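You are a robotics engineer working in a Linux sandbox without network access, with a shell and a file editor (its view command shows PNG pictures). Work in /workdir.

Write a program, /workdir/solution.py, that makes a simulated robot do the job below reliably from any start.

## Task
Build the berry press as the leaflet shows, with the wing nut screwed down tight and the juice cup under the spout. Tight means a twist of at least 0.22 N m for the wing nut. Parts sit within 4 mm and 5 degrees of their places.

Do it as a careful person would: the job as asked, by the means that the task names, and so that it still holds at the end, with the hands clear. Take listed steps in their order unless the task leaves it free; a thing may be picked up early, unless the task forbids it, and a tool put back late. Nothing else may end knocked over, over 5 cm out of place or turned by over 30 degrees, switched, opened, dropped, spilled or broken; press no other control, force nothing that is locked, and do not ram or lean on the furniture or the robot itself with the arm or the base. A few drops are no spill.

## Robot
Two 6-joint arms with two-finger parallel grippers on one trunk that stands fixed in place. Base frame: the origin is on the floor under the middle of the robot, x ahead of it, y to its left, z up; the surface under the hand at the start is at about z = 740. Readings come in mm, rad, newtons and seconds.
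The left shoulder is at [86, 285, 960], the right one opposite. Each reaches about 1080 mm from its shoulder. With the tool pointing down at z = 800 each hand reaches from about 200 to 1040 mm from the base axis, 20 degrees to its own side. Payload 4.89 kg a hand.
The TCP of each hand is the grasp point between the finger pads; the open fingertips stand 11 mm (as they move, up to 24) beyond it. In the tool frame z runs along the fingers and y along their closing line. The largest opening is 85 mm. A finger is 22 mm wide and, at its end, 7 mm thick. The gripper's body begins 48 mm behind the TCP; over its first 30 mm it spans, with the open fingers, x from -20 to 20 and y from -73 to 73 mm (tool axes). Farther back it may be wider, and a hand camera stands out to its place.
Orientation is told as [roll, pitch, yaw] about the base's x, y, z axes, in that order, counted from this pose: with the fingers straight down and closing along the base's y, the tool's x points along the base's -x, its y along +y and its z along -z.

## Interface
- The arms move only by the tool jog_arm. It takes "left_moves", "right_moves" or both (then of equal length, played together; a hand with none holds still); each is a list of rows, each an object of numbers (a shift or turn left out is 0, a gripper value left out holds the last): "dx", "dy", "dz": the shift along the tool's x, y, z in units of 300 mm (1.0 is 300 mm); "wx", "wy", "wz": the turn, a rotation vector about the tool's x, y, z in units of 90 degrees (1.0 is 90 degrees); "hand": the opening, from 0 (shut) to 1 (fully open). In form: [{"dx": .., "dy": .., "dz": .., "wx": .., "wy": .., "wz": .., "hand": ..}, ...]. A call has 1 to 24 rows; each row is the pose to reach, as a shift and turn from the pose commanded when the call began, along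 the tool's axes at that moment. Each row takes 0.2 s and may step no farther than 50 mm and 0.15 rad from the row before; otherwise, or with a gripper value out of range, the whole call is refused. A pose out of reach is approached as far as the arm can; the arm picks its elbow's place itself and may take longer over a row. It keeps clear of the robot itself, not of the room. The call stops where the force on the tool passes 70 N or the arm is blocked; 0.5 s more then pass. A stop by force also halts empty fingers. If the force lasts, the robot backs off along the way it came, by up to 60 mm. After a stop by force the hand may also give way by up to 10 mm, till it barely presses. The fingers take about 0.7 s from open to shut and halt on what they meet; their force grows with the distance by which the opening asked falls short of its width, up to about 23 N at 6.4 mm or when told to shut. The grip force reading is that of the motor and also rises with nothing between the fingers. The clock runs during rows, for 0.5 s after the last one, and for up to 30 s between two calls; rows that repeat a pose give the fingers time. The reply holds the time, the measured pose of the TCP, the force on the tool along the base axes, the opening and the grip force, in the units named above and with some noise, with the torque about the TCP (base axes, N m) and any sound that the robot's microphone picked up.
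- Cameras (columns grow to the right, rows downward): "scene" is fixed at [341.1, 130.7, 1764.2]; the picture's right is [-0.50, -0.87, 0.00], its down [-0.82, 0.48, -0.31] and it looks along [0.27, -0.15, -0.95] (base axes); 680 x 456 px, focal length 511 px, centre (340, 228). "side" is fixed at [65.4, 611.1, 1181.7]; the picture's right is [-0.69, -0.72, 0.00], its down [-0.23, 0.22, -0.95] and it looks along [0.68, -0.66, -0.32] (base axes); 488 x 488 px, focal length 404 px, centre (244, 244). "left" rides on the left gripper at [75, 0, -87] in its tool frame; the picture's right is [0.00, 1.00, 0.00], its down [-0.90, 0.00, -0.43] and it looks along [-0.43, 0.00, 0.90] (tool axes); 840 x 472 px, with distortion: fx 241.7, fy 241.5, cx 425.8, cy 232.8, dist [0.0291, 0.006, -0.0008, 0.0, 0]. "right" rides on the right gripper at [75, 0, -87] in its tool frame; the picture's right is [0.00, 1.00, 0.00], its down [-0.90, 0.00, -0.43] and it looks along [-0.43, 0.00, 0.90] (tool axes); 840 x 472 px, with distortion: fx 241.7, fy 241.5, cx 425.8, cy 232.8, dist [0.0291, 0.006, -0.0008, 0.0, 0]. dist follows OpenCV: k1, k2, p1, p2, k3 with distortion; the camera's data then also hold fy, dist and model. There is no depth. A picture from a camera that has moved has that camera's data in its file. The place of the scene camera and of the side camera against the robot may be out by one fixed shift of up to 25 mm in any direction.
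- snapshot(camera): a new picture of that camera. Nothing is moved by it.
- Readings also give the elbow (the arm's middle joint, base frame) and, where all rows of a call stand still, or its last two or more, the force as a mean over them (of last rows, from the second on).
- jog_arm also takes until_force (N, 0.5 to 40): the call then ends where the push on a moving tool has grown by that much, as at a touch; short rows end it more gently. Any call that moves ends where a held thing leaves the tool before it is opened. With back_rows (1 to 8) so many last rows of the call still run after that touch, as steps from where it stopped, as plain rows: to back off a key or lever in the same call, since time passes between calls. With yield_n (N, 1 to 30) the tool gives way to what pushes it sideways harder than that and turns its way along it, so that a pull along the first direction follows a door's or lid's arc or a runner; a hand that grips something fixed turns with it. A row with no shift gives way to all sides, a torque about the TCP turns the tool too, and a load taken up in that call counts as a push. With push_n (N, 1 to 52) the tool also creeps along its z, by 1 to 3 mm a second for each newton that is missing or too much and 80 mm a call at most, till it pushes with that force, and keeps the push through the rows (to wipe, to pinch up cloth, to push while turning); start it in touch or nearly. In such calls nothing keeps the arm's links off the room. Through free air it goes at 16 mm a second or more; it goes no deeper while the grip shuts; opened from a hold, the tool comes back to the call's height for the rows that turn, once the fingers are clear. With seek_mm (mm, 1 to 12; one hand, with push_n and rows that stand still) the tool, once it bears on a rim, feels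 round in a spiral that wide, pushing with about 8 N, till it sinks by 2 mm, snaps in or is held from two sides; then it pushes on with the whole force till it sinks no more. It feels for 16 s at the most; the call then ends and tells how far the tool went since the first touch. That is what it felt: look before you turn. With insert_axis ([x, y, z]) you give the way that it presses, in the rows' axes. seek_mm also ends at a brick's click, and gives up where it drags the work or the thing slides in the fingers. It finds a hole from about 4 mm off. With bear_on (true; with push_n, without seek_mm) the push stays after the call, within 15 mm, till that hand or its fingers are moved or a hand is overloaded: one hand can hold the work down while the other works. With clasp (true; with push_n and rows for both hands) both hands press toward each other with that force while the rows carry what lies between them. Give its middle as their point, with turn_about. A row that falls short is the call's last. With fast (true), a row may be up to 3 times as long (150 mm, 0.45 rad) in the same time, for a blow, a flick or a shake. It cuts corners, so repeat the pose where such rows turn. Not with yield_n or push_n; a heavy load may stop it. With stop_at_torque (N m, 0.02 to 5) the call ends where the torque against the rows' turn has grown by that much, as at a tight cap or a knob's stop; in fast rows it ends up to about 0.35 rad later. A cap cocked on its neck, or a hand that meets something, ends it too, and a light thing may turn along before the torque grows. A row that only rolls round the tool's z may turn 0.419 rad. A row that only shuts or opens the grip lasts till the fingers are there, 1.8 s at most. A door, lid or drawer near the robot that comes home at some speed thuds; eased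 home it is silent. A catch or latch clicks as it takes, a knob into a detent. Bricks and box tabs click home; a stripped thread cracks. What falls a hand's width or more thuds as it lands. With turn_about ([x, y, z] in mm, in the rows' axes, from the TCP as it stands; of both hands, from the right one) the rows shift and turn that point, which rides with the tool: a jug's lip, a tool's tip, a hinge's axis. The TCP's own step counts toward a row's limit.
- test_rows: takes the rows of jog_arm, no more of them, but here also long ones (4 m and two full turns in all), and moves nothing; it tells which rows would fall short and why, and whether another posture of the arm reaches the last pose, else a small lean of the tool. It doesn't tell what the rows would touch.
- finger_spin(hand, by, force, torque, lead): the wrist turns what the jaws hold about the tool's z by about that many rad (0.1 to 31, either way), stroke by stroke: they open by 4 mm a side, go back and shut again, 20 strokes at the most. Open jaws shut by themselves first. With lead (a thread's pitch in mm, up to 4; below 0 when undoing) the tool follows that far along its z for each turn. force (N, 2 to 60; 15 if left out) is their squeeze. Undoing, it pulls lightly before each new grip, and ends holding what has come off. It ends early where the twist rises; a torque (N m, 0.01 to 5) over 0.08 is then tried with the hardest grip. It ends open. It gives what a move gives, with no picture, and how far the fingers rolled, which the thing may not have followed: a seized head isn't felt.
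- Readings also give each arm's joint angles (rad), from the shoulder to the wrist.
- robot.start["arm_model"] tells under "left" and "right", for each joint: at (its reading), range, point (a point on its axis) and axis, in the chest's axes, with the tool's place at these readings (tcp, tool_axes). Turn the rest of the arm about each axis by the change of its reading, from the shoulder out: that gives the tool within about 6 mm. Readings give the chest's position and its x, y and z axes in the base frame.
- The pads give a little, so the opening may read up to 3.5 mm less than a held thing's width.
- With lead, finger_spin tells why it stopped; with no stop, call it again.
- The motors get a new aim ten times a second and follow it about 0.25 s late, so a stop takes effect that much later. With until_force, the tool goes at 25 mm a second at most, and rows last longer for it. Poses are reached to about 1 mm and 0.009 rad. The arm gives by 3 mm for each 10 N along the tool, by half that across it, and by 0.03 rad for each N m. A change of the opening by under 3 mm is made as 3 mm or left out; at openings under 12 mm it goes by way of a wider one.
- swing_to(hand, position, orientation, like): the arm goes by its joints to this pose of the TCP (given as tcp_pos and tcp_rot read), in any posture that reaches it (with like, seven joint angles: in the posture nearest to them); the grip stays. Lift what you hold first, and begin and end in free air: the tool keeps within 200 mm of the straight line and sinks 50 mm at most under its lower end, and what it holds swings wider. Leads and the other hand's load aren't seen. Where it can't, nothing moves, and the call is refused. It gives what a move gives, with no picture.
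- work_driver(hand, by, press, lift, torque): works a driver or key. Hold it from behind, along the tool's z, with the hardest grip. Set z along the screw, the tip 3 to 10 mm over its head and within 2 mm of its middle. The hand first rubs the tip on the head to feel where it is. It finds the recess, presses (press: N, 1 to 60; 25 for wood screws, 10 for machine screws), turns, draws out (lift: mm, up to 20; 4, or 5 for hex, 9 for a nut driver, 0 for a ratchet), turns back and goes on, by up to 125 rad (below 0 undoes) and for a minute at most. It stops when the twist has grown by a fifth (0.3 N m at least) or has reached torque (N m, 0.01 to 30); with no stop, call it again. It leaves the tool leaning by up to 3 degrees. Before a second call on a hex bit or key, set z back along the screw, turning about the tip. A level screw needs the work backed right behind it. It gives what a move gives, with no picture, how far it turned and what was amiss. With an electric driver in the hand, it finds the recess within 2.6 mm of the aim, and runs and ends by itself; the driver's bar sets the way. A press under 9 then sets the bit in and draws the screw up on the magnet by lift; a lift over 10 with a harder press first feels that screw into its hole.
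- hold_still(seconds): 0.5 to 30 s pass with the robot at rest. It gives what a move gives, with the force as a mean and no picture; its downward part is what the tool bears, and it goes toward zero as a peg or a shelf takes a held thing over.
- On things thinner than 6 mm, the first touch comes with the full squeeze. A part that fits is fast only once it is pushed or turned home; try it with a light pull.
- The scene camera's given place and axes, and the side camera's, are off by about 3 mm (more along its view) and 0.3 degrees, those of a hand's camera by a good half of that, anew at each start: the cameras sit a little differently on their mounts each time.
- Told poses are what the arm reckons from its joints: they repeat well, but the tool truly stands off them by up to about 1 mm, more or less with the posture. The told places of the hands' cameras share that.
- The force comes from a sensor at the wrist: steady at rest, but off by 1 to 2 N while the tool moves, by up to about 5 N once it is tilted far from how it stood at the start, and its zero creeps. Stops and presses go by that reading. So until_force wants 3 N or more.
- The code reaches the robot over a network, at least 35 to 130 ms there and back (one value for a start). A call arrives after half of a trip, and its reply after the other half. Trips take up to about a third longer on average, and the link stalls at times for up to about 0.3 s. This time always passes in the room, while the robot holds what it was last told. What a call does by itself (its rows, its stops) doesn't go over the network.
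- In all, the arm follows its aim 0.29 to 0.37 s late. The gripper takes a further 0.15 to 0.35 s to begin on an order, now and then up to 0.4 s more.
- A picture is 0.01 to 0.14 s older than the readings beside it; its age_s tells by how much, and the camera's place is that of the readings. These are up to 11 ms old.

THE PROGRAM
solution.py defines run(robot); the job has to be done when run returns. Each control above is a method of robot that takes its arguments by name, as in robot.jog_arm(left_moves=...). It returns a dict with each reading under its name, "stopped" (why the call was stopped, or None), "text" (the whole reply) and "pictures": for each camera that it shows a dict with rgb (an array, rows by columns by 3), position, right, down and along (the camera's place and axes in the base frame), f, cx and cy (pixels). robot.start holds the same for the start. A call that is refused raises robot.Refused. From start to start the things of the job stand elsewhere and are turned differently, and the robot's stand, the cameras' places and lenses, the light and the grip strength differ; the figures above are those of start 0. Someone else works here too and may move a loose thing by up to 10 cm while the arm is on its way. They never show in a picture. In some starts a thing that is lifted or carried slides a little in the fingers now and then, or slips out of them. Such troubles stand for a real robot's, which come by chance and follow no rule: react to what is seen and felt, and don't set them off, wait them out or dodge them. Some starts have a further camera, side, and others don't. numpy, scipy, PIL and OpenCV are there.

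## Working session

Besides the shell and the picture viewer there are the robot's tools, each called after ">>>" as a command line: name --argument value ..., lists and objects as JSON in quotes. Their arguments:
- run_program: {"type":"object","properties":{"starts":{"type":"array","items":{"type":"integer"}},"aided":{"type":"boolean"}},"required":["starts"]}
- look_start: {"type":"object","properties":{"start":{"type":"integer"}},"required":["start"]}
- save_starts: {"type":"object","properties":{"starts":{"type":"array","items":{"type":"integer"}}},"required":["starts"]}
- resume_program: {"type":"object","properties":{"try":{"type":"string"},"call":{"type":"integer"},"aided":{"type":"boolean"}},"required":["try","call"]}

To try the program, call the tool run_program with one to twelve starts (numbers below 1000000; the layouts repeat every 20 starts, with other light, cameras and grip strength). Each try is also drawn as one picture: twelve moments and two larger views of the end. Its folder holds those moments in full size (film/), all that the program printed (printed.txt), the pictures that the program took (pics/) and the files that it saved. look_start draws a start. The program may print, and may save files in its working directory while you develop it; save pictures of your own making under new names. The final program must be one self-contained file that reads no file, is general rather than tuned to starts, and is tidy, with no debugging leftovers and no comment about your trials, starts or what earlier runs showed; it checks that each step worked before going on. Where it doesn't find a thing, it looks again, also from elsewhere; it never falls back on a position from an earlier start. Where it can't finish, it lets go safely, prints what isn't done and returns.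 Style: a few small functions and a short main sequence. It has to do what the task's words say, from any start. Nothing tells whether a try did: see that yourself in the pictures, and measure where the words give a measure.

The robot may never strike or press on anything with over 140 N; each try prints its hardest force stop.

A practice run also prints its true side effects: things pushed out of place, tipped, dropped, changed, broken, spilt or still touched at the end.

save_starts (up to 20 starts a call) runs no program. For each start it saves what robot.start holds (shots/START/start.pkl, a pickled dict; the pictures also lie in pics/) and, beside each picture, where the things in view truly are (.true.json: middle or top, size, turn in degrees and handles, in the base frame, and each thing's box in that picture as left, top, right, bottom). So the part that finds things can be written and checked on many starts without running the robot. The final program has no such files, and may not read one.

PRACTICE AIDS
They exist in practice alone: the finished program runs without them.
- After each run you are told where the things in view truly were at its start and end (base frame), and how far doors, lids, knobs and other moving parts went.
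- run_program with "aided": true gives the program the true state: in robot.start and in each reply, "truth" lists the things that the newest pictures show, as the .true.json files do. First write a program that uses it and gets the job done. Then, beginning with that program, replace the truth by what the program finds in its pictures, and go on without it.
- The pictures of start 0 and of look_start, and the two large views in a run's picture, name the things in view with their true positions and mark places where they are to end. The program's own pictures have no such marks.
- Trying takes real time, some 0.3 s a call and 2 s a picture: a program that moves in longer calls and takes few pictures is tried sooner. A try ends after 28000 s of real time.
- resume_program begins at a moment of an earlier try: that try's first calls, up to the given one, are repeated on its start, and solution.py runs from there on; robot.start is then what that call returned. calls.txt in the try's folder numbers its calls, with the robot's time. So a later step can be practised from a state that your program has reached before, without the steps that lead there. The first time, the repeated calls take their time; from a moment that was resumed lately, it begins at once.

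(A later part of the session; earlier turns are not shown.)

```bash
cd /workdir; cat src/d_job.py
```

```text
# ---------------------------------------------------------------- the bench

class Bench:
    """The two arms, and what is known of the things on the table."""

    def __init__(self, robot):
        self.left, self.right = Arm(robot, "left"), Arm(robot, "right")
        self.arm = self.left  # the one at work
        self.press = self.rack = None
        self.site = None  # where the rod stood when it was first seen
        self.lost = True  # whether the press has to be searched for
        self.sockets = list(SOCKETS)  # those of the rack that still hold a stave
        self.unset = len(SOCKETS)  # how many staves are not yet in the press
        self.bodies = [cylinder(6, FLOOR, ROD_TOP)]  # what stands on the press and hides it
        self.loose = []  # the loose parts as last seen, as (kind, pose)
        self.vacated = []  # flat places that parts were taken from
        self.delivered = None  # the seat or the pocket that a part was last brought to
        self.misses = []  # poses at which a fallen part could not be taken
        self.tight = False

    def place(self, x, y, z):
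        """A point by its offset from the rod and its height over the table."""
        return np.array([self.press[0, 3] + x, self.press[1, 3] + y, TABLE + z])

    def on_leaflet(self, pose):
        """What seems to lie behind the press is a drawing on the leaflet."""
        return (pose[:2, 3] > self.site[:2] + (160, -280)).all()

    def park(self, arm):
        home = frame((480, 540 * arm.side, CLEAR + 30))
        if apart(arm.pose, home) > 10:
            arm.rise(CLEAR)
            arm.move(home)

    def use(self, arm):
        self.park(self.right if arm is self.left else self.left)
        self.arm = arm

    def travel(self, goal, opening=None, within=3.0):
        """Takes the working hand up, across and down; over the rod, if the way leads near it."""
        arm = self.arm
        near = gap(self.press[:2, 3], arm.pose[:2, 3], goal[:2, 3]) < 190
        tilt = max(norm(tilt_of(arm.pose)), norm(tilt_of(goal)))
        height = max((CLEAR if near else 890) + 150 * max(tilt - 0.45, 0), min(arm.pose[2, 3], goal[2, 3]))
        if arm.origin is not None:
            height = max(height, (CLEAR - 35 if near else 880) + norm(arm.load[:3, 3]))
        arm.rise(height)
        over = shifted(goal, max(height - goal[2, 3], 0) * UP)
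        if over[2, 3] > goal[2, 3] + 1:
            arm.move(over, opening=opening)
        arm.move(goal, opening=opening, within=within)

    def hide_press(self, view, pose):
        view.hide(apply(pose, cylinder(95, 74, 76)), TABLE + 50)
        for body in self.bodies:
            view.hide(apply(pose, body))
        if self.lost and self.unset < len(SOCKETS):  # the staves may then stand on any side
            view.hide(apply(pose, cylinder(64, FLOOR + 1, STAVE_TOP)))

    def track_press(self, view):
        """Fits the press anew in this view."""
        self.lost = False
        self.hide_press(view, self.press)
        pose = best_fit(view, press_shape, [fit([view], press_shape, self.press)], 0.5)
        if pose is None:
            self.lost = True
            raise Trouble("the press is not seen where it was")
        self.press = pose

    def overlooks(self):
        """Views of the press from above, each from another side."""
        arm = self.arm
        for turn in (0, 0.9, -0.9):
            if turn or apart(arm.pose, self.press) > 80:
                self.travel(upright(self.place(0, 0, CLEAR - TABLE), arm.bearing(self.press) + turn))
            arm.rise(CLEAR)
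            view = arm.look()
            attempt(self.track_press, view)
            if not self.lost:
                yield view
        if self.lost:
            raise Trouble("the press has been moved")


def gap(point, start, end):
    """How near a straight way comes to a point."""
    way = end - start
    return norm(start + way * np.clip((point - start) @ way / max(way @ way, 1e-9), 0, 1) - point)


def measure_press(bench, calibrate):
    """Fits the press in views from all round; with calibrate, also how the hand's camera sits on its mount."""
    arm, views = bench.arm, []
    for turn, back, z in ((0, 60, 350), (1.1, 30, 285), (-1.1, 30, 285), (-0.1, 20, 285)):
        yaw = arm.bearing(bench.press) + turn
        bench.travel(upright(bench.place(-back * np.cos(yaw), -back * np.sin(yaw), z), yaw), 85)
        views.append(arm.look())
        bench.hide_press(views[-1], bench.press)
    if calibrate:
        arm.mount = np.eye(4)
    pose = slide(views[0], press_shape, bench.press, 6)
    for _ in range(2):
        pose = fit(views, press_shape, pose, reaches=(5, 4, 3, 2, 1.5, 1.2), calibrate=calibrate)
        turns = [pose @ upright((0, 0, 0), k * np.pi / 6) for k in range(12 if arm is bench.left else 1)]
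        pose = max(turns, key=lambda turn: sum(quality(view, press_shape, turn, 0.1) for view in views))
    if min(quality(view, press_shape, pose, 0.1) for view in views) < 0.5:
        raise Trouble("the views of the press do not agree")
    bench.press = pose


def locate_press(bench):
    """Searches the table for the press; the first time, both cameras are calibrated on it."""
    bench.use(bench.left)
    for x, y in ((680, 170), (780, 100), (600, 300), (560, 0), (800, 330)):
        bench.left.rise(CLEAR)
        bench.left.move(frame((x, y, CLEAR + 50)), opening=85)
        pose = find_press(bench.left.look(), bench.hide_press)
        if pose is not None:
            break
    else:
        raise Trouble("the press is not in sight")
    bench.press = pose
    measure_press(bench, bench.site is None)
    if bench.site is None:
        bench.use(bench.right)
        measure_press(bench, True)
        bench.site = bench.place(0, 0, 0)
    bench.lost = False


# ---------------------------------------------------------------- taking a part

def grip_on(kind, pitch):
    """The hand's pose on a part, in the part's frame, when the hand leans back by the pitch."""
    tip, sin, cos = fingertip(kind.width), np.sin(pitch), np.cos(pitch)
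    return frame(((9 - tip) * sin, -61 * (kind is HOOP), kind.clear + tip * cos + 8 * sin), (0, -pitch, 0))


def jaw_opening(kind):
    return kind.width + (26 if kind is HOOP else 18)


def hand_points(kind):
    """Points on the outside of the open gripper and its camera, the fingertips first."""
    half, tip = jaw_opening(kind) / 2, fingertip(kind.width)
    rims = [(9, half, -tip), (9, half + 10, -tip), (11, half + 15, 22 - tip), (12, half + 30, 49 - tip), (40, 70, 70)]
    points = [(x * a, y * b, z) for x, y, z in rims for a in (-1, 0, 1) for b in (-1, 1)]
    return np.array(points + list(product((-100, -55), (-25, 25), (65,))))


def crowding(view, points, obstacles):
    """How deep these points would reach into the obstacles, the tray or the table."""
    red, green, _ = sample(view.image, view.project(points * (1, 1, 0) + (TABLE + 6) * UP)).T ** 2
    depth = (np.where(red > 1.08 * green, TRAY, TABLE) + 1 - points[:, 2]).clip(0).sum()
    for pose, radius, height in obstacles:
        local = points - pose[:3, 3]
        depth += np.minimum(radius + 6 - norm(local[:, :2], axis=1), height + 4 - local[:, 2]).clip(0).sum()
    return depth


def grips(arm, kind, pose, pitches):
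    """The hand poses on the part that the arm reaches, each with how awkward it is."""
    turns = np.arange(0, 2 * np.pi, np.pi / 12)
    if kind is NUT:
        turns = turns[abs(wrap(turns, np.pi)) < 0.55]
    for turn, pitch in product(turns, pitches):
        hand = pose @ upright((0, 0, 0), turn) @ grip_on(kind, pitch)
        if arm.reaches(hand) and arm.reaches(shifted(hand, 60 * UP)):
            askew = abs(wrap(turn, np.pi)) if kind is NUT else 0
            yield hand, 25 * pitch + 3 * abs(yaw_of(hand) - yaw_of(arm.pose)) + 12 * askew


def parts_in_view(bench):
    """A view, and the loose parts in it."""
    view = bench.arm.look()
    bench.hide_press(view, bench.press)
    view.hide(apply(bench.press, cylinder(95, 74, ROD_TOP)))
    parts = [(kind, pose) for kind, pose in find_parts(view) if not bench.on_leaflet(pose)]
    bench.loose = parts + [old for old in bench.loose if all(apart(old[1], pose) > 20 for _, pose in parts)]
    return view, parts


def locate(bench, kind):
    """Looks for a loose part of this kind: over the tray first, then all round the press.

    A second view from aside has to confirm it. If none stands anywhere, one may lie on its side.
    """
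    spots = [(-55, -420), (105, -420), (-55, -270), (105, -270), (-55, -560), (105, -560), (-130, -100)]
    spots = [(x, y, 285) for x, y in spots + [(-100, 120), (100, 150), (-100, 300), (100, 300)]]
    spots += [(x, y, 200) for y in (-300, -450, -600) for x in (-120, 0, 105)]
    seen, bench.loose = [], []
    for x, y, z in spots:
        bench.use(bench.right if y < 0 else bench.left)
        bench.travel(frame(bench.place(x, y, z)), 85)
        view, parts = parts_in_view(bench)
        seen.append(view)
        poses = [pose for found, pose in parts if found is kind]
        if poses:
            bench.travel(frame(bench.place(x - 20, y + np.copysign(70, poses[0][1, 3] - view.tool[1, 3]), z)))
            views = [view, bench.arm.look()]
            for pose in (settle(views, kind, pose) for pose in poses):
                if min(likeness(view, kind, pose) for view in views) > 0.6:
                    return pose
    stand_up(bench, kind, *locate_lying(bench, kind, seen))
    raise Trouble(f"the {kind.name} had fallen over")


def pick(bench, kind, pose, pitches):
    """Takes up the part seen at this pose, looking ever closer in case it is moved."""
    arm = bench.arm
    yaw = arm.bearing(pose)
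    z = 900 if apart(pose, bench.press) > 250 else CLEAR
    bench.travel(upright((*pose[:2, 3], z), yaw) @ frame((45, 0, 0)), 85)
    overhead, parts = parts_in_view(bench)
    pose = min((at for found, at in parts if found is kind), key=lambda at: apart(at, pose), default=pose)
    obstacles = [(at, found.radius, found.height) for found, at in parts if apart(at, pose) > 15]
    obstacles += [(bench.press, 100, 80), (bench.press, 72, ROD_TOP + 20)]
    for look in range(2):
        options = [(cost + crowding(overhead, apply(hand, hand_points(kind)), obstacles), hand)
                   for hand, cost in grips(arm, kind, pose, pitches)]
        if not options:
            raise Trouble(f"the {kind.name} is out of reach")
        hand = min(options, key=lambda option: option[0])[1]
        arm.move(shifted(hand, (58 - kind.clear) * pose[:3, 2]), opening=jaw_opening(kind), within=1.0)
        if look == 0:
            pose = find_again([overhead, arm.look()], kind, pose)
    if arm.feel(hand, 5):
        arm.move(shifted(arm.pose, 1.5 * UP))
    now = find_again([arm.look()], kind, pose)
    if apart(now, pose) > 5:
        raise Trouble(f"the {kind.name} has moved")
    arm.take(pose, kind.width)
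    bench.loose = [part for part in bench.loose if apart(part[1], pose) > 20]
    if norm(tilt_of(pose)) < 0.01 and kind.radius > 40:
        bench.vacated.append(pose)
    if apart(pose, bench.press) < 128 + kind.radius:  # out from under the spout or the rim
        arm.move(shifted(arm.pose, 3 * UP))
        arm.feel(shifted(arm.pose, 25 * (pose - bench.press)[:3, 3] * (1, 1, 0) / apart(pose, bench.press)), 5)
    arm.move(shifted(arm.pose, 25 * pose[:3, 2]), arm.holding((*apply(arm.held, 45 * UP)[:2], LOW), yaw_of(arm.pose)))


def carry(bench, kind, at, yaw):
    """Brings a part to a place; low, where it cannot fall far, unless the press is in the way."""
    arm, rod = bench.arm, bench.press[:2, 3]
    low = arm.holding((*at[:2], LOW), yaw)
    hand = np.vstack([apply(pose, hand_points(kind)) for pose in arm.path([low], 20)])
    if gap(rod, arm.held[:2, 3], at[:2]) < 128 + kind.radius or norm(hand[:, :2] - rod, axis=1).min() < 85:
        return bench.travel(arm.holding(at, yaw))
    arm.move(low)
    arm.move(arm.holding(at, yaw))


def set_down(bench, hand):
    """Lowers the load at this pose of the hand until it stands, and lets it go."""
    arm = bench.arm
    bench.travel(shifted(hand, 35 * UP), within=0.7)
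    for depth in range(2, 21, 3):
        if arm.feel(shifted(hand, -depth * UP), 3.5, 4):
            break
    arm.release(min(arm.width + 16, 85))
    arm.back_off()


def free_place(bench, kind):
    """The roomiest place that both hands reach: before the press, or where a part has been taken from."""
    def room(place):
        return min([apart(place, at) - other.radius - kind.radius for other, at in bench.loose] + [15])

    bench.travel(frame(bench.place(-90, -230, CLEAR - TABLE)), 85)
    parts_in_view(bench)
    return max(bench.vacated[:1] + [frame(bench.place(-150, -95, 0))], key=room)


def fetch(bench, kind, at, heading):
    """Gets a part into a hand that reaches this place; heading gives an arm's yaw there.

    What only the right hand reaches is first set down nearer, if only the left one can deliver it.
    """
    pose = locate(bench, kind)
    choice = PITCHES[2:] if kind is CUP else PITCHES
    for ferried in (False, True):
        for arm in (bench.right, bench.left):
            pitches = [p for p in choice if arm.reaches(arm.holding(at, heading(arm), inv(grip_on(kind, p))))]
            near = norm(pose[:2, 3] - arm.base[:2]) < (1040 if arm is bench.right else 960)
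            if near and any(grips(arm, kind, pose, pitches)):
                bench.use(arm)
                return pick(bench, kind, pose, pitches)
        if ferried:
            raise Trouble(f"neither hand can take the {kind.name} to its place")
        bench.use(bench.right)
        place = free_place(bench, kind)
        pick(bench, kind, pose, PITCHES)
        set_down(bench, bench.right.holding(place[:3, 3], 0))
        pose = bench.right.parted


# ---------------------------------------------------------------- fitting a part

def check_load(bench, kind):
    """Sees, in one picture, how the part lies in the fingers and where the press stands."""
    arm, shape = bench.arm, part_shape(kind)
    view = arm.look()
    pads = arm.pose @ frame((0, 0, -15))
    rolls = np.arange(-0.05, 0.26, 0.05) if kind is HOOP else [0]
    slips = [np.r_[-drop * UP, arm.pose[:3, :2] @ (-roll, pitch)]
             for drop, roll, pitch in product(range(-2, 13, 2), rolls, np.arange(-0.15, 0.16, 0.05))]
    guesses = [nudged(pads, slip) @ inv(pads) @ arm.held for slip in slips]
    guess = max(guesses, key=lambda p: quality(view, shape, p, 0.15) - 0.3 * norm(tilt_of(p)))
    pose = best_fit(view, shape, [fit([view], shape, guess, (1.5, 1.5, 1.5, 0.03, 0.03, 0.05 * (kind is NUT)))], 0.4)
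    if pose is not None:
        arm.load = inv(arm.pose) @ pose
    if kind is not HOOP:
        arm.load[1, 3] = 0
        view.hide(apply(arm.held, cylinder(kind.radius + 1, 0, kind.height)))
    else:
        for piece in hoop_pieces(0):
            view.hide(apply(arm.held, piece))
    bench.track_press(view)


def feed(arm, at, yaw, rim, end):
    """Lowers the load past a rim to the end height; where it lands on the rim, tries a little aside."""
    rings = [(0, 0)] + [(r, a) for r, count in ((1.4, 6), (2.8, 10)) for a in np.arange(count) * 2 * np.pi / count]
    for radius, way in rings:
        x, y = at[0] + radius * np.cos(way), at[1] + radius * np.sin(way)
        arm.move(arm.holding((x, y, max(rim + 5, arm.held[2, 3])), yaw), within=0.8)
        for force in (5, 6, 7, 8, 8):
            if not arm.feel(arm.holding((x, y, end), yaw), force) or arm.held[2, 3] < min(end + 10, rim - 4):
                return
            if arm.held[2, 3] > rim - 4:
                break
        arm.move(shifted(arm.pose, 5 * UP))
    raise Trouble("the part does not go in")


def stack(bench, kind, seat):
    """Brings a round part down over the rod, to its seat or as far as the hand can follow it."""
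    rim = TABLE + (STAVE_TOP if kind is HOOP else ROD_TOP)
    fetch(bench, kind, bench.place(0, 0, ROD_TOP + 8), lambda arm: arm.bearing(bench.press))
    arm = bench.arm
    yaw = arm.bearing(bench.press)
    beside = (140 + kind.radius) * np.array([0.77, -0.64])
    carry(bench, kind, apply(bench.press, (*beside, ROD_TOP + 30)), yaw)
    bench.delivered = seat
    arm.move(arm.holding(bench.place(0, 0, ROD_TOP + 30), yaw))
    check_load(bench, kind)
    start = arm.holding(bench.place(0, 0, rim - TABLE + 8), yaw)
    arm.move(start)
    lowest = LOWEST - (start[2, 3] - rim - 8)
    feed(arm, bench.press[:2, 3], yaw, rim, max(TABLE + seat - 1, lowest))
    arm.release(kind.width + 17)


def see_seated(view, kind, goal):
    """Tells whether the part is seen to sit on the rod at this goal."""
    view.hide(apply(goal, cylinder(6.5, kind.rings[0][1], TABLE + ROD_TOP + 1 - goal[2, 3])))
    shape = part_shape(kind) if kind is NUT else top_shape(kind)
    turns = np.arange(-0.32, 0.33, 0.08) if kind is NUT else [0]
    guesses = [goal @ upright(rise * UP, turn) for rise, turn in product(range(-4, 13, 2), turns)]
    guess = max(guesses, key=lambda pose: quality(view, shape, pose, 0.15))
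    pose = fit([view], shape, guess, (1, 1, 2, 0.03, 0.03, 0.05 * (kind is NUT)))
    pose = best_fit(view, shape, [pose], 0.42 if kind is NUT else 0.46)
    return (pose is not None and apart(pose, goal) < 3 and abs(pose - goal)[2, 3] < 4 + kind.radius / 15
            and norm(tilt_of(pose)) < 0.08)


def seated(bench, kind, seat):
    for view in bench.overlooks():
        if see_seated(view, kind, upright(bench.place(0, 0, seat), yaw_of(bench.arm.parted))):
            top = seat + kind.rings[0][1]
            bench.bodies += hoop_pieces(seat) if kind is HOOP else [cylinder(kind.foot + 1, seat, top)]
            return True
    return False


def stacked(bench, kind, seat):
    return bench.delivered == seat and seated(bench, kind, seat)


# ---------------------------------------------------------------- the staves

def pocket(number):
    """A stave's pose in this pocket of the press, counted from the spout."""
    return upright((0, 0, 0), number * np.pi / 6) @ upright((POCKET_RADIUS, 0, STAVE_TOP - STAVE[2]), np.pi / 2)


def locate_rack(bench):
    for x, y in ((30, 230), (-80, 290), (110, 290), (0, 150)):
        bench.travel(frame(bench.place(x, y, CLEAR - TABLE + 30)), 85)
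        bench.rack = find_rack(bench.arm.look(), bench.sockets)
        if bench.rack is not None:
            return
    raise Trouble("the rack is not in sight")


def over_stave(pose, hover=28):
    return pose @ frame((0, 0, STAVE[2] + 8 + hover))


def see_racked(bench, socket):
    """Hovers over a socket of the rack, and tells how the stave in it stands; None if none is seen."""
    bench.use(bench.left)
    if bench.rack is None:
        locate_rack(bench)
    bench.travel(over_stave(bench.rack @ frame((*socket, 0))), 28)
    view, shape = bench.arm.look(), rack_shape(bench.sockets)
    bench.rack = best_fit(view, shape, [fit([view], shape, bench.rack, (2, 2, 0, 0, 0, 0.01))], 0.35)
    if bench.rack is None:
        raise Trouble("the rack has moved")
    return see_stave(view, bench.rack @ frame((*socket, 0)), 4, 0.37)


def racked_stave(bench):
    """Hovers over the next stave in the rack and tells how it stands; if that is unclear, the jaws will tell."""
    if not bench.sockets:
        raise Trouble("no stave is left in the rack")
    stave = see_racked(bench, bench.sockets[0])
    return bench.rack @ frame((*bench.sockets[0], 0)) if stave is None else stave


def next_stave(bench):
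    """Hovers over the stave to take: one that has slipped, back into its socket or elsewhere, comes first."""
    if len(bench.sockets) < bench.unset:
        stave = see_racked(bench, [socket for socket in SOCKETS if socket not in bench.sockets][-1])
        for _ in range(3):
            if stave is None:
                stave = attempt(regain_stave, bench)
                let_go(bench)
        if stave is not None:
            return stave
    return racked_stave(bench)


def take_stave(bench, stave, goal):
    """Grips a stave by its top; less deep if the hand will have to lean toward the rod to reach the goal."""
    arm = bench.arm
    leaning = arm.stretch(over_stave(goal, 18)) > arm.STRETCH + 2
    arm.move(over_stave(stave, 24), within=1.0)
    if arm.feel(over_stave(stave, 7 * leaning), 5):
        raise Trouble("the fingers met something beside the stave")
    bench.sockets = [socket for socket in bench.sockets if apart(bench.rack @ frame((*socket, 0)), stave) > 15]
    arm.take(stave, STAVE[1])
    swing = Rotation.from_matrix(arm.load[:3, :3]).as_rotvec()[1]
    arm.load = frame(arm.load[:3, 3] * (1, 0, 1), (0, swing, 0))  # the pads centre it and set it square


def carry_round(bench, goal, yaw):
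    """Carries a stave low, well outside the ring of pockets, to its goal beside one of them."""
    arm, here = bench.arm, bench.arm.held
    low, high = TRAY + 40, TABLE + FLOOR + 18
    first = np.arctan2(*(here - bench.press)[1::-1, 3])
    sweep = wrap(np.arctan2(*(goal - bench.press)[1::-1, 3]) - first)
    (x, y), edge = here[:2, 3], bench.press[1, 3] + 140
    way = [(x, y, low), (x, edge, low), (x, edge, high)] if y > edge + 25 else [(x, y, high)]
    arm.move(arm.holding(way[0], yaw_of(arm.pose)))
    goals = [arm.holding(at, yaw_of(arm.pose)) for at in way[1:]]
    for share in np.linspace(0, 1, int(abs(sweep) / 0.3) + 2):
        angle = first + share * sweep
        at = bench.place(95 * np.cos(angle), 95 * np.sin(angle), high - TABLE)
        goals.append(arm.holding(at, yaw_of(arm.pose) + share * (yaw - yaw_of(arm.pose))))
    arm.move(*goals, arm.holding(goal[:3, 3], yaw))


def sink_stave(arm, at, yaw):
    """Lowers the stave into its pocket, stirring it if it catches in the funnel; tells whether it is in."""
    rim = TABLE + FLOOR
    arm.move(arm.holding((*at, rim + 18), yaw), within=0.9)
    end = arm.holding((*at, LOWEST + arm.load[2, 3]), yaw)
    if arm.feel(end, 5) and arm.held[2, 3] > rim - 6:
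        caught = arm.held[2, 3]
        spiral = [min(a, 2.5) * np.array([np.cos(a), np.sin(a)]) for a in np.arange(1, 19) * np.pi / 6]
        arm.jog([np.r_[aside, -4, 0, 0, 0] for aside in spiral + [(0, 0), (0, 0)]])
        if caught - arm.held[2, 3] < 2.5:
            if abs(caught - rim) < 7:
                arm.load = arm.load @ frame((0, 0, rim - 0.5 - arm.held[2, 3]))
            return False
        arm.feel(shifted(arm.pose, (LOWEST - arm.pose[2, 3]) * UP), 6)
    return arm.held[2, 3] < rim - 4.5


def set_stave(bench, number):
    """Takes a stave, carries it round the press and stands it in a pocket."""
    take_stave(bench, next_stave(bench), bench.press @ pocket(number))
    arm, outside = bench.arm, pocket(number) @ frame((0, -22, 40))
    yaw = wrap(yaw_of(bench.press @ outside), np.pi)
    carry_round(bench, bench.press @ outside, yaw)
    for trial in range(8):
        view = arm.look()
        arm.load = inv(arm.pose) @ see_held_stave(view, arm.held)
        view.hide(apply(arm.held, box(STAVE + 2)))
        bench.track_press(view)
        goal = bench.press @ pocket(number)
        aside = 1.3 * (trial > 1) * np.array([np.cos(2.4 * trial), np.sin(2.4 * trial)])
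        if sink_stave(arm, goal[:2, 3] + aside, yaw + wrap(yaw_of(goal) - yaw, np.pi)):
            bench.delivered = number
            return arm.release(18)
        arm.move(shifted(arm.pose, 24 * UP))
        arm.move(arm.holding((bench.press @ outside)[:3, 3], yaw))
    raise Trouble("the stave does not go in")


def stave_set(bench, number):
    if bench.delivered != number:
        return False
    for view in bench.overlooks():
        goal = bench.press @ pocket(number)
        pose = see_stave(view, goal, 8, 0.55)
        if pose is not None and apart(pose, goal) < 3.5:
            bench.bodies.append(apply(pocket(number) @ frame((0, 0, 22)), box(STAVE + (2, 2, -22))))
            bench.unset -= 1
            return True
    return False


# ---------------------------------------------------------------- the nut and the cup

def screw_down(bench):
    """Turns the nut by half turns until it bears on the washer, then draws it tight."""
    arm = bench.left
    arm.parted = bench.arm.parted
    bench.use(arm)
    next(bench.overlooks())
    last = arm.bearing(bench.press) - np.pi / 2
    yaw = last + (yaw_of(arm.parted) - last - 0.2) % np.pi + 0.2
    hub = bench.place(0, 0, SEAT_NUT + 28.5)
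    arm.move(upright((*hub[:2], CLEAR), yaw), opening=85)
    for stroke in range(20):
        arm.move(upright(hub, yaw), within=0.7)
        zero = arm.twist
        arm.grip(0)
        if abs(arm.width - NUT.width) > 4:
            arm.release(85)
            raise Trouble("the jaws did not close on the hub of the nut")
        turn = np.linspace(0, last - yaw, int((yaw - last) / 0.26) + 2)[1:]
        if arm.jog([np.r_[0, 0, 0, 0, 0, angle] for angle in turn], push_n=3, stop_at_torque=0.12):
            break
        arm.release(85)
        arm.jog([np.r_[0, 0, 0, 0, 0, angle] for angle in np.linspace(0, np.pi, 10)[1:]])
        yaw = last + np.pi
    for _ in range(40):
        if abs(arm.twist - zero) >= TIGHT:
            bench.tight = True
            break
        arm.jog([np.r_[0, 0, 0, 0, 0, -0.03]] * 2)
    arm.release(85)


def screwed_down(bench):
    return bench.tight and seated(bench, NUT, SEAT_NUT)


def set_cup(bench):
    """Slides the cup in under the spout."""
    def heading(arm):
        inward = yaw_of(bench.press @ upright((0, 0, 0), np.pi))
        return np.clip(arm.bearing(bench.press), inward - 0.4, inward + 0.4)

    def hand(distance, z):
        return bench.arm.holding(apply(bench.press, (distance, 0, z)), heading(bench.arm))

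    fetch(bench, CUP, apply(bench.press, (CUP_DISTANCE + 21, 0, 60)), heading)
    arm = bench.arm
    carry(bench, CUP, apply(bench.press, (CUP_DISTANCE + 40, 0, 130)), heading(arm))
    check_load(bench, CUP)
    arm.move(hand(CUP_DISTANCE + 22, 40), within=0.7)
    for distance, z in ((22, 15), (13, 9.5), (0, 8)):
        if arm.feel(hand(CUP_DISTANCE + distance, z), 4):
            arm.move(hand(CUP_DISTANCE + 22, 16))
            raise Trouble("the cup met something on its way in")
    arm.move(hand(CUP_DISTANCE, 8), within=0.5)
    arm.feel(hand(CUP_DISTANCE, TONGUE - 3), 3, 2)
    arm.release(72)
    arm.move(shifted(arm.pose, bench.press[:3, :3] @ (12, 0, 50)))
    arm.move(shifted(arm.pose, bench.press[:3, :3] @ (25, 0, 70)))


def cup_set(bench):
    arm = bench.arm
    goal = bench.press @ frame((CUP_DISTANCE, 0, TONGUE))
    if apart(arm.pose, goal) > 60:
        bench.travel(upright(apply(goal, (40, 0, 160)), arm.bearing(goal)))
    view, shape = arm.look(), part_shape(CUP)
    bench.track_press(view)
    goal = bench.press @ frame((CUP_DISTANCE, 0, TONGUE))
    pose = best_fit(view, shape, [fit([view], shape, slide(view, shape, goal, 8))], 0.45)
    return pose is not None and apart(pose, goal) < 3.5
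```

```bash
cd /workdir; cat src/e_right.py src/f_run.py src/z_dev.py; cat t40.py
```

```text
# ---------------------------------------------------------------- standing a fallen part up
# The hand and the part are modelled as balls (x, y, z, radius), all else as convex solids.

Grip = namedtuple("Grip", "pose width cost")  # the hand's pose in a fallen part's frame
STAND, BED = (-90, -120, 0), (-135, -100, 0)  # open places by the press, to stand a part and to lay a stave
PLAY = 14  # how much wider than the part the jaws open


def solids(bench, parts=()):
    """What is in the hand's way, with these loose parts, as the planes of convex bodies; floors lie a little low."""
    press = [cylinder(81, -30, 4), cylinder(46, 0, 55), cylinder(95.5, 53, 75, 8), cylinder(71, 53, FLOOR),
             box((50, 30, 22)) + (100, 0, 51), box((100, 68, -30)) + (120, 0, 3)]
    bodies = [apply(bench.press, body) for body in press + bench.bodies]
    bodies += [box((4000, 4000, -200)) + (TABLE - 1.5) * UP, box((330, 300, -40)) + bench.site + (0, -350, 10.5)]
    bodies += [apply(pose, cylinder(kind.foot, 0, kind.height - 2)) for kind, pose in parts]
    if bench.rack is not None:
        leaflet = apply(frame((190, -220, -12), (0, 0.42, 0)), box((200, 560, 330)) + (100, 0, 0))
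        wall = box((2000, 400, 1000)) + (0, 500, -20)
        rack = [leaflet, wall, box((220, 185, -40)) - 1.5 * UP] + [box((33, 21, 24)) + (x, y, 0) for x, y in SOCKETS]
        bodies += [apply(bench.rack, body) for body in rack + [box(STAVE) + (x, y, 0) for x, y in bench.sockets]]
    hulls = [np.unique(ConvexHull(body).equations.round(5), axis=0) for body in bodies]
    return np.array([np.resize(hull, (max(map(len, hulls)), 4)) for hull in hulls])


def gaps(world, balls, among=1):
    """How near each solid comes to the balls; with among=0, each ball to the solids."""
    return ((world[..., :3] @ balls[:, :3].T + world[..., 3:]).max(1) - balls[:, 3]).min(among)


def placed(pose, balls):
    return np.c_[apply(pose, balls[:, :3]), balls[:, 3]]


def hand_balls(width):
    """The gripper, opened to take this width, and its camera."""
    finger = ((3.5, 3.5, 7.5), (5, 12, 6), (8, 24, 3), (12, 38, 0), (15, 54, 0))
    half = [(x, (width + PLAY) / 2 + radius, z - fingertip(width), radius)
            for radius, z, out in finger for x in {-out, 0, out}]
    half += [(0, 20, 68, 21), (0, 50, 68, 21), (0, 20, 105, 40), (0, 0, 160, 48), (-92, 17, 73, 8), (-77, 0, 90, 25)]
    return np.vstack([half, np.multiply(half, (1, -1, 1, 1))])


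def part_balls(kind):
    radius = min(kind.foot, kind.height / 2)
    return np.array([(0, 0, z, radius) for z in np.linspace(-1, 1, 11) * (kind.height / 2 - radius)])


def girth(kind, pose):
    """How far the top of a lying part is from its axis."""
    return abs(pose[2, :2]) @ STAVE[:2] / 2 if kind is PLANK else kind.foot


def fallen_grips(kind, depths=(-4, -2.5, -1, 1, 4, 8, 13)):
    """The ways to hold a part: at various heights, slanted against its axis and more or less deep."""
    if kind is PLANK:
        holds = [(z, width, turn) for z in (45, 33, 17, 0) for width, turn in ((10, 0), (22, np.pi / 2))]
    else:
        holds = [(4 * (kind in (NUT, CUP)), 71 if kind is NUT else kind.width, np.pi / 2)]
    for (z, width, turn), slant, depth in product(holds, np.radians(np.arange(-90, 91, 6)), depths):
        sin, cos = abs(np.sin(slant)), np.cos(slant)
        if depth * sin + 11 * cos > 2 and (kind.height / 2 - z) * cos + depth < 42:
            pose = upright(z * UP, turn) @ frame(turn=(0, slant, 0)) @ frame((0, 0, fingertip(width) - depth))
            yield Grip(pose, width, 1.4 * max(8 - depth, 0) + 2 * abs(slant))


def equals(kind, pose):
    """The poses in which a part would look the same, each with a cost: it is rather not turned over."""
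    turns = (0, np.pi) if kind in (PLANK, NUT) else (0, 0.35, -0.35, np.pi, np.pi + 0.35, np.pi - 0.35)
    flips = (0, np.pi) if kind in (PLANK, SPACER) else (0,)
    return [(pose @ frame(turn=(flip, 0, 0)) @ upright((0, 0, 0), turn), 3 * flip) for flip in flips for turn in turns]


def destinations(bench, kind):
    """Where a fallen part may be put, each with a cost: upright, or else laid out handily in the open."""
    stands = [bench.place(*STAND)] + [pose[:3, 3] for pose in bench.vacated if kind is not PLANK]
    ends = [(upright(at + kind.height / 2 * UP, yaw), 0) for at in stands for yaw in np.arange(12) * np.pi / 6]
    beds = [bench.place(*BED)] if kind is PLANK else stands
    for at, yaw, roll in product(beds, (0, np.pi if kind is PLANK else -np.pi / 2), np.arange(4) * np.pi / 2):
        pose = lying(at, yaw) @ upright((0, 0, 0), roll)
        ends.append((shifted(pose, girth(kind, pose) * UP), 40))
    return ends


def hindrance(arm, world, hand, width):
    """How awkward a pose of the hand is, with the way to it; infinite if it cannot be had.

    Only on the last stretch, where the hand feels its way, may it come close enough to graze something.
    """
    if hand[2, 2] < 0.46 or not (arm.reaches(hand, 2.8) and arm.reaches(shifted(hand, 100 * UP), 2.8)):
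        return np.inf
    balls = np.vstack([placed(hand, hand_balls(width)), np.c_[arm.wrist(hand), (55, 55, 60)]])
    way = [back * hand[:3, 2] for back in (0, 12, 28)] + [BACK * hand[:3, 2] + rise * UP for rise in (0, 35, 80)]
    last, first = (gaps(world, np.vstack([balls + np.r_[step, 0] for step in part])) for part in (way[:2], way[2:]))
    if last.min() < -2 or first.min() < 2:
        return np.inf
    crowded = (7 - np.minimum(first, last)).clip(0).sum() + 25 * (2 - last).clip(0).sum()
    return crowded + 6 * norm(tilt_of(hand)) ** 2 + 2 * abs(yaw_of(hand) - arm.bearing(hand))


def holds(bench, world, kind, pose, choice):
    """The grips that can be had on a fallen part, as (cost, arm, grip, the part's pose as it takes it), best first."""
    options = [(grip.cost + extra + hindrance(arm, world, start @ grip.pose, grip.width), arm, grip, start)
               for grip, (start, extra), arm in product(choice, equals(kind, pose), (bench.left, bench.right))]
    return sorted((option for option in options if option[0] < np.inf), key=lambda option: option[0])


def plan_righting(bench, world, kind, pose):
    """The best arm and grip for a fallen part, its pose as that grip takes it, and where to put it; or None."""
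    ends, least, plan = destinations(bench, kind), np.inf, None
    for cost, arm, grip, start in holds(bench, world, kind, pose, fallen_grips(kind)):
        for end, extra in ends:
            if cost + extra < least:
                total = cost + extra + hindrance(arm, world, end @ grip.pose, grip.width)
                if total < least:
                    least, plan = total, (arm, grip, start, end)
    return plan


def bearings_on(kind, pose):
    """Poses of the shut fingers on top of a fallen part."""
    spots = np.multiply((-0.42, -0.25, 0, 0.25, 0.42) if kind is PLANK else [0], kind.height)
    for along, yaw, pitch in product(spots, np.arange(12) * np.pi / 6, (-1, -0.75, -0.4, 0, 0.4, 0.75, 1)):
        top = apply(pose, along * UP) + girth(kind, pose) * UP
        yield upright(top, yaw) @ frame(turn=(0, pitch, 0)) @ frame((-9 * np.sign(pitch), 0, fingertip(0)))


def plan_drag(bench, world, kind, pose):
    """The arm, the pose of its shut fingers on a fallen part, and the level shift that gets the part into the open."""
    body, choice, options = placed(pose, part_balls(kind)), list(fallen_grips(kind, [8]))[::2], []
    snug = np.minimum(gaps(world, body), 1) - 1.5
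    for far, way in product((24, 48, 80), np.arange(24) * np.pi / 12):
        shift = far * np.array([np.cos(way), np.sin(way), 0])
        if all((gaps(world, body + np.r_[share * shift, 0]) > snug).all() for share in np.linspace(0.1, 1, 10)):
            end = shifted(pose, shift)
            cost = min([hold[0] for hold in holds(bench, world, kind, end, choice)] + [80])
            options.append((cost + 0.08 * norm(end[:3, 3] - bench.place(*BED)) + 15 * misses(bench, end), shift))
    starts = [(arm, hand) for hand, arm in product(bearings_on(kind, pose), (bench.left, bench.right))
              if hindrance(arm, world, hand, -PLAY) < np.inf]
    for _, shift in sorted(options, key=lambda option: option[0]):
        costs = [sum(hindrance(arm, world, shifted(hand, share * shift), -PLAY) for share in (0, 0.3, 0.6, 1))
                 for arm, hand in starts]
        if min(costs, default=np.inf) < np.inf:
            return (*starts[np.argmin(costs)], shift)
    raise Trouble(f"no hand can get at the fallen {kind.name}")


def drag(bench, world, kind, pose):
    """Presses on a fallen part with the shut fingers, and draws it along."""
    arm, hand, shift = plan_drag(bench, world, kind, pose)
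    bench.use(arm)
    bench.travel(hand @ frame((0, 0, BACK)), 0, within=0.8)
    arm.move(hand @ frame((0, 0, 15)), within=0.8)
    if arm.feel(hand @ frame((0, 0, -6)), 4) and norm((arm.pose - hand)[:3, 3]) < 7:
        arm.follow(arm.path([shifted(arm.pose, shift)], 5), push_n=5)
    arm.back_off()


def take_fallen(bench, kind, pose, views, grip):
    """Closes the jaws on a fallen part; tells what the empty hand weighed."""
    arm, off = bench.arm, grip.pose @ frame((0, 0, BACK))
    bench.travel(pose @ off, grip.width + PLAY)
    pose = fit_fallen(views + [arm.look()], kind, pose, (2, 2, 1, 0.02, 0.02, 0.02))
    arm.move(pose @ off, within=0.8)
    tare = arm.weight
    try:
        if arm.feel(pose @ grip.pose, 5):
            if norm((arm.pose - pose @ grip.pose)[:3, 3]) > 5:
                raise Trouble(f"the fingers met something beside the fallen {kind.name}")
            arm.move(arm.pose @ frame((0, 0, 1)))
        arm.take(pose @ frame(-kind.height / 2 * UP), grip.width)
    except Trouble:
        arm.back_off()
        raise
    arm.load[1, 3] = 0
    return tare


def way_out(bench, world, kind):
    """The short shift that best frees the held part, so that it can be lifted."""
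    arm, middle = bench.arm, bench.arm.held @ frame(kind.height / 2 * UP)
    if abs(middle[2, 2]) > 0.85:
        return 30 * middle[:3, 2] * np.sign(middle[2, 2])
    balls = np.vstack([placed(middle, part_balls(kind)), placed(arm.pose, hand_balls(arm.width - PLAY))])

    def scraping(shift):
        way = [shift * far / norm(shift) for far in np.arange(4, norm(shift), 8)]
        way += [shift + z * UP for z in range(4, 100, 8)]
        return sum((2 - gaps(world, balls + np.r_[step, 0])).clip(0).sum() for step in way) + 0.1 * norm(shift)

    return min((far * np.array([np.cos(way), np.sin(way), 0]) + rise * UP
                for far, way, rise in product((0, 20, 45, 75), np.arange(12) * np.pi / 6, (4, 15, 30))), key=scraping)


def stand_up(bench, kind, pose, views):
    """Takes up a fallen part and stands it in the open, or else lays it out for that; tells how it was left."""
    world = solids(bench, [(other, at) for other, at in bench.loose if apart(at, pose) > other.foot + 8])
    plan = plan_righting(bench, world, kind, pose) if misses(bench, pose) % 3 < 2 else None
    bench.misses.append(pose)
    if plan is None:
        drag(bench, world, kind, pose)
        raise Trouble(f"the fallen {kind.name} first had to be drawn into the open")
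    arm, grip, pose, end = plan
    bench.use(arm)
    tare = take_fallen(bench, kind, pose, views, grip)
    arm.feel(shifted(arm.pose, way_out(bench, world, kind)), 8)
    if arm.weight > tare + 3.2:
        arm.feel(arm.origin, 10)
        arm.release(grip.width + PLAY)
        arm.back_off()
        raise Trouble(f"the fallen {kind.name} is caught on something")
    bench.misses.pop()
    arm.origin = end @ frame(-kind.height / 2 * UP) @ inv(arm.load)
    set_down(bench, arm.origin)
    return arm.parted


def misses(bench, pose):
    """How often nothing could be taken at this place."""
    return sum(apart(pose, miss) < 20 for miss in bench.misses)


def locate_lying(bench, kind, seen):
    """Searches the views for a round part on its side, and looks at the likely ones from closer by."""
    finds = [(lying_score([view], kind, pose) - 0.06 * misses(bench, pose), view, pose)
             for view in seen for pose in find_lying(view, kind) if not bench.on_leaflet(pose)]
    for _, view, pose in sorted(finds, key=lambda find: -find[0])[:5]:
        bench.use(view.arm)
        views = [view]
        for y in (-45, 45):
            z = 940 if apart(pose, bench.press) > 270 else CLEAR
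            bench.travel(frame((pose[0, 3] + 25, pose[1, 3] + y, z)), 85)
            views.append(parts_in_view(bench)[0])
            pose = fit(views, fallen_shape(kind), pose, (20, 20, 6, 0.15, 0.15, 0.3), (5, 4, 3, 2, 1.5, 1.2))
        if lying_score(views, kind, pose) > (0.47 if kind is NUT else 0.6):
            return pose, views
    raise Trouble(f"no {kind.name} is in sight")


def hide_known(bench, view):
    """Marks the press and the staves that are where they belong."""
    view.hide(apply(bench.press, cylinder(97, 74, 76)), TABLE + 60)
    for body in bench.bodies[:1] + bench.bodies[2:]:
        view.hide(apply(bench.press, body + 0.15 * (body - body.mean(0)) * (1, 1, 0)), HIDDEN)
    for x, y in bench.sockets:
        view.hide(apply(bench.rack, box(STAVE + (6, 6, -18)) + (x, y, 20)), HIDDEN)


def stave_merit(bench, world, views, pose):
    """How well the views show a stave at this pose, its upper end above all, and how well it could rest there."""
    tops = [quality(view, stave_shape, pose @ frame(-STAVE[2] / 2 * UP)) for view in views]
    top = max(np.sum(tops) / (np.count_nonzero(tops) + 1) - 0.4, 0)
    air = gaps(world, placed(pose, part_balls(PLANK)), 0)
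    sunk, afloat, on_tray = np.clip(-air - 1, 0, 7).mean(), max(air.min() - 8, 0), pose[1, 3] < bench.site[1] - 185
    return stave_scores(views, pose[None])[0] + top - 0.04 * sunk - 0.02 * afloat - 0.3 * on_tray


def locate_stave(bench):
    """Looks from all round the press for a stave that is neither in the press nor in the rack."""
    bench.use(bench.left)
    locate_rack(bench)
    views, jitter = [], 20 * np.sin(2.4 * len(bench.misses))
    for x, y, yaw in ((70, 290, 0), (-60, 270, 0), (-40, 130, 0), (-75, 0, 0), (-60, -130, 0), (75, -150, 0),
                      (110, -150, -1.5), (130, 20, -1.5), (120, 180, -1.5), (0, 85, -1.5)):
        bench.travel(upright(bench.place(x, y + jitter, CLEAR - TABLE), yaw), 85)
        views.append(bench.arm.look())
        hide_known(bench, views[-1])
    world = solids(bench)
    finds = [(stave_merit(bench, world, views, pose), pose) for pose in find_fallen(views, bench.place(0, 110, 0))]
    finds = [(merit - 0.06 * misses(bench, pose), pose) for merit, pose in finds if merit > 0.42]
    if not finds:
        raise Trouble("the fallen stave is not in sight")
    return max(finds, key=lambda find: find[0])[1], views


def regain_stave(bench):
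    """Stands a fallen stave up, hovers over it and tells how it stands."""
    for _ in range(2):
        pose, views = locate_stave(bench)
        for socket in set(SOCKETS) - set(bench.sockets):
            if pose[2, 2] > 0.98 and apart(bench.rack @ frame((*socket, 0)), pose) < 7:
                bench.sockets.insert(0, socket)
                return racked_stave(bench)
        pose = stand_up(bench, PLANK, pose, views)
        if pose[2, 2] > 0.5:
            bench.use(bench.left)
            pose = upright((*pose[:2, 3], TABLE), wrap(yaw_of(pose), np.pi))
            bench.travel(over_stave(pose), 28)
            pose = see_stave(bench.arm.look(), pose, 8, 0.45)
            if pose is not None:
                return pose
    raise Trouble("the fallen stave does not stay upright")


# ---------------------------------------------------------------- the job

def let_go(bench):
    """Puts back what the working hand still holds."""
    if bench.arm.origin is not None:
        set_down(bench, bench.arm.origin)


def achieve(bench, do, done, *arguments):
    """Makes several attempts at a step, and tells whether it is then seen to be done."""
    for _ in range(ATTEMPTS):
        if bench.lost:
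            attempt(locate_press, bench)
        else:
            attempt(do, bench, *arguments)
            attempt(let_go, bench)
        if not bench.lost and attempt(done, bench, *arguments):
            return True
    return False


def run(robot):
    bench = Bench(robot)
    steps = [("pressing board", stack, stacked, BOARD, FLOOR)]
    steps += [(f"stave {k + 1}", set_stave, stave_set, n) for k, n in enumerate((6, 5, 7, 4, 8, 3, 9, 2, 10, 1, 11, 0))]
    steps += [("hoop", stack, stacked, HOOP, SEAT_HOOP)]
    steps += [(f"spacer {k + 1}", stack, stacked, SPACER, FLOOR + BOARD.height + k * SPACER.height) for k in range(3)]
    steps += [("washer", stack, stacked, WASHER, SEAT_NUT - WASHER.height),
              ("wing nut", stack, stacked, NUT, SEAT_NUT + 10),
              ("tightening the nut", screw_down, screwed_down),
              ("juice cup", set_cup, cup_set)]
    while steps and achieve(bench, *steps[0][1:]):
        steps.pop(0)
    for arm in (bench.left, bench.right):
        attempt(bench.park, arm)
    print("Not done: " + ", ".join(step[0] for step in steps) if steps else "The press is built.")


# ======== dev wrapper ========
import pickle as _pk, time as _time, traceback as _tb
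_N = []; _T = []; _V = []; _S = {'n': 0, 't': 0, 'truth': None, 'depth': 0}
_print = print
def _flush(): open('notes.txt', 'w').write('\n'.join(_N) + '\n')
def note(*a): _N.append('%4d %6.1f ' % (_S['n'], _S['t']) + '  ' * _S['depth'] + ' '.join(map(str, a))); _flush()
def print(*a): note('PRINT', *a); _print('%.0f' % _S['t'], *a)
def _f(x):
    if isinstance(x, np.ndarray) and x.shape == (4, 4):
        return '[%.1f %.1f %.1f y%.3f t%.3f,%.3f]' % (*x[:3, 3], yaw_of(x), *tilt_of(x)[:2])
    if isinstance(x, Kind): return x.name
    if isinstance(x, View): return 'v%d' % x.n
    if isinstance(x, Arm): return x.name
    if isinstance(x, Bench) or callable(x): return ''
    if isinstance(x, (list, tuple)): return '(' + ' '.join(map(_f, x)) + ')'
    if isinstance(x, np.ndarray): return str(x.round(2).tolist()) if x.size < 8 else 'arr'
    if isinstance(x, float): return '%.3f' % x
    return str(x)
class _Proxy:
    def __init__(s, r): s.r = r; s.start = r.start; s.Refused = r.Refused
    def __getattr__(s, k):
        def call(**kw):
            r = getattr(s.r, k)(**kw); _S['n'] += 1; _S['t'] = r.get('time', _S['t'])
            if r.get('truth'): _S['truth'] = r['truth']
            _T.append({a: b for a, b in r.items() if a != 'pictures'})
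            if k != 'snapshot':
                n = 'left' if 'left_moves' in kw else 'right'
                extra = ' / '.join(l[:70] for l in r['text'].split('\n') if l.startswith(('heard', 'stopped', 'row', 'fell')))
                if extra: note('!', n, r[n + '_tcp_pos'], 'F', r[n + '_wrist_force'], 'w', r[n + '_grip_width'], extra)
            return r
        return call
def _trace(owner, name, after=None, enter=False):
    fn = owner[name] if isinstance(owner, dict) else getattr(owner, name)
    def w(*a, **k):
        if enter: note('>', name, *map(_f, a)); _S['depth'] += 1
        try: r = fn(*a, **k)
        finally: _S['depth'] -= enter
        if after: after(r, *a, **k)
        return r
    owner.__setitem__(name, w) if isinstance(owner, dict) else setattr(owner, name, w)
def _true(name, pose):
    ts = [t for t in _S['truth'] or [] if t['name'].startswith(name[:4])]
    if not ts: return ''
    t = min(ts, key=lambda t: norm(np.array(t['centre'][:2]) - pose[:2, 3]))
    return 'TRUE %s t%s' % (t['centre'], t['tilt'])
def _look(v, arm):
    v.n = _S['n']; _V.append(dict(n=v.n, arm=arm.name, pose=arm.pose, width=arm.width, mount=arm.mount, load=arm.load))
def _best(r, view, shape, poses, least):
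    q = max([(quality(view, shape, p, .1), i) for i, p in enumerate(poses)], default=(0, None))
    note('fit', _f(view), shape.__name__[:6], '%.2f' % q[0], 'OK' if r is not None else 'NO', '' if q[1] is None else _f(poses[q[1]]))
_G = globals()
_trace(Arm, 'look', _look)
_trace(_G, 'best_fit', _best)
_trace(_G, 'find_parts', lambda r, v: note('parts', _f(v), *['%s%s %.2f' % (k.name[:4], _f(p), likeness(v, k, p)) for k, p in r]))
_trace(_G, 'find_again', lambda r, vs, k, p: note('again', _f(vs), _f(r), '%.2f' % likeness(vs[-1], k, r), _true(k.name, r)))
_trace(_G, 'locate_press', lambda r, b: note('mounts', _f(b.left.mount), _f(b.right.mount), _f(b.press)))
_trace(_G, 'check_load', lambda r, b, k: note('load', _f(b.arm.load), _f(b.arm.pose @ b.arm.load), _true(k.name, b.arm.pose)))
_trace(Arm, 'take', lambda r, arm, p, w: note('take', _f(arm.pose), 'w', arm.width, 'load', _f(arm.load)))
_trace(Arm, 'release', lambda r, arm, o: note('release', _f(arm.pose)))
def _near(name, pose):
    ts = [t for t in _S['truth'] or [] if t['name'].startswith(name[:4])]
    if not ts: return ''
    t = min(ts, key=lambda t: norm(np.array(t['centre']) - pose[:3, 3]))
    return 'TRUE %s t%s y%s' % (t['centre'], t['tilt'], t.get('yaw'))
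def _m(p): return '<%.1f %.1f %.1f az%.2f el%.1f roll%.0f>' % (*p[:3, 3], np.arctan2(p[1, 2], p[0, 2]), np.degrees(np.arcsin(p[2, 2].clip(-1, 1))), np.degrees(np.arctan2(p[2, 0], p[2, 1])))
_trace(_G, 'locate_stave', lambda r, b: note('STRAY', _m(r[0]), '%.2f' % stave_scores(r[1], r[0][None])[0], _f(r[1]), _near('stave', r[0])))
_trace(_G, 'locate_lying', lambda r, b, k, vs: note('LYING', k.name, _m(r[0]), '%.2f' % lying_score(r[1], k, r[0]), _f(r[1]), _near(k.name, r[0])))
_trace(_G, 'plan_righting', lambda r, b, w, k, p: note('PLAN none') if r is None else note('PLAN', r[0].name, 'w', r[1].width, 'c%.0f' % r[1].cost, _f(r[2] @ r[1].pose), '->', _m(r[3]), _f(r[3] @ r[1].pose)))
_trace(_G, 'plan_drag', lambda r, *a: note('PLAN drag', r[0].name, _f(r[1]), _f(r[2])))
_trace(_G, 'way_out', lambda r, *a: note('out', _f(r)))
_trace(_G, 'stand_up', lambda r, *a: note('left as', _m(r)))
_trace(_G, 'feed', lambda r, arm, *a: note('fed', _f(arm.held)))
_trace(_G, 'achieve', lambda r, *a: note('=' * 8, r), enter=True)
_run = run
def run(robot):
    t0 = _time.time()
    try: _run(_Proxy(robot))
    except Exception: note(_tb.format_exc()); _print(_tb.format_exc()[-600:])
    finally: _pk.dump(_T, open('trace.pkl', 'wb')); _pk.dump(_V, open('views.pkl', 'wb')); _print('sim', _S['t'], 'real', round(_time.time() - t0))
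"""replays the bench state for each press fit of a run"""
exec(open('t_lib.py').read()); import re
PAT=r'\[([-0-9. ]+) y([-0-9.]+) t'
class R0:
    def __init__(s,i): s.start=pickle.load(open(f'shots/{i%20}/start.pkl','rb'))
def press_views(run):
    b=Bench(R0(int(run.split('start')[1]))); cur=None; b.lost=False
    for l in open(f'runs/{run}/notes.txt').read().split('\n'):
        if '> achieve' in l: cur=l.split('achieve')[1].split()
        if '======== True' in l and cur:
            if len(cur)==1: b.unset-=1; b.bodies.append(apply(pocket(int(cur[0]))@frame((0,0,22)),box(STAVE+(2,2,-22))))
            else:
                kind=[k for k in KINDS if k.name==' '.join(cur[:-1])][0]; seat=int(cur[-1]); b.bodies+=hoop_pieces(seat) if kind is HOOP else [cylinder(kind.foot+1,seat,seat+kind.rings[0][1])]
        if ' press_ ' in l and len(b.bodies)>1:
            m=re.search(PAT,l); b.press=upright(list(map(float,m.group(1).split())),float(m.group(2)))
            yield b,int(l.split()[3][1:]),float(l.split()[5]),cur
if __name__=='__main__':
  out=[]
  for run in sorted(glob.glob('runs/029_start*')+glob.glob('runs/030_start*')):
    for b,n,q,cur in press_views(run[5:]):
        if len(b.bodies)>20:
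            v=view(run[5:],n); b.hide_press(v,b.press); out.append((round(v.outline(press_shape,b.press)[1],2),q,run[-3:],n,' '.join(cur),v.arm.width,round(norm(tilt_of(v.tool)),2),round(wrap(yaw_of(v.tool)-yaw_of(b.press)),2)))
  out.sort(); print(len(out),np.percentile([o[0] for o in out],[5,25,50])); [print(*o) for o in out[:10]]; print(*sorted(o[1] for o in out)[:12])
```

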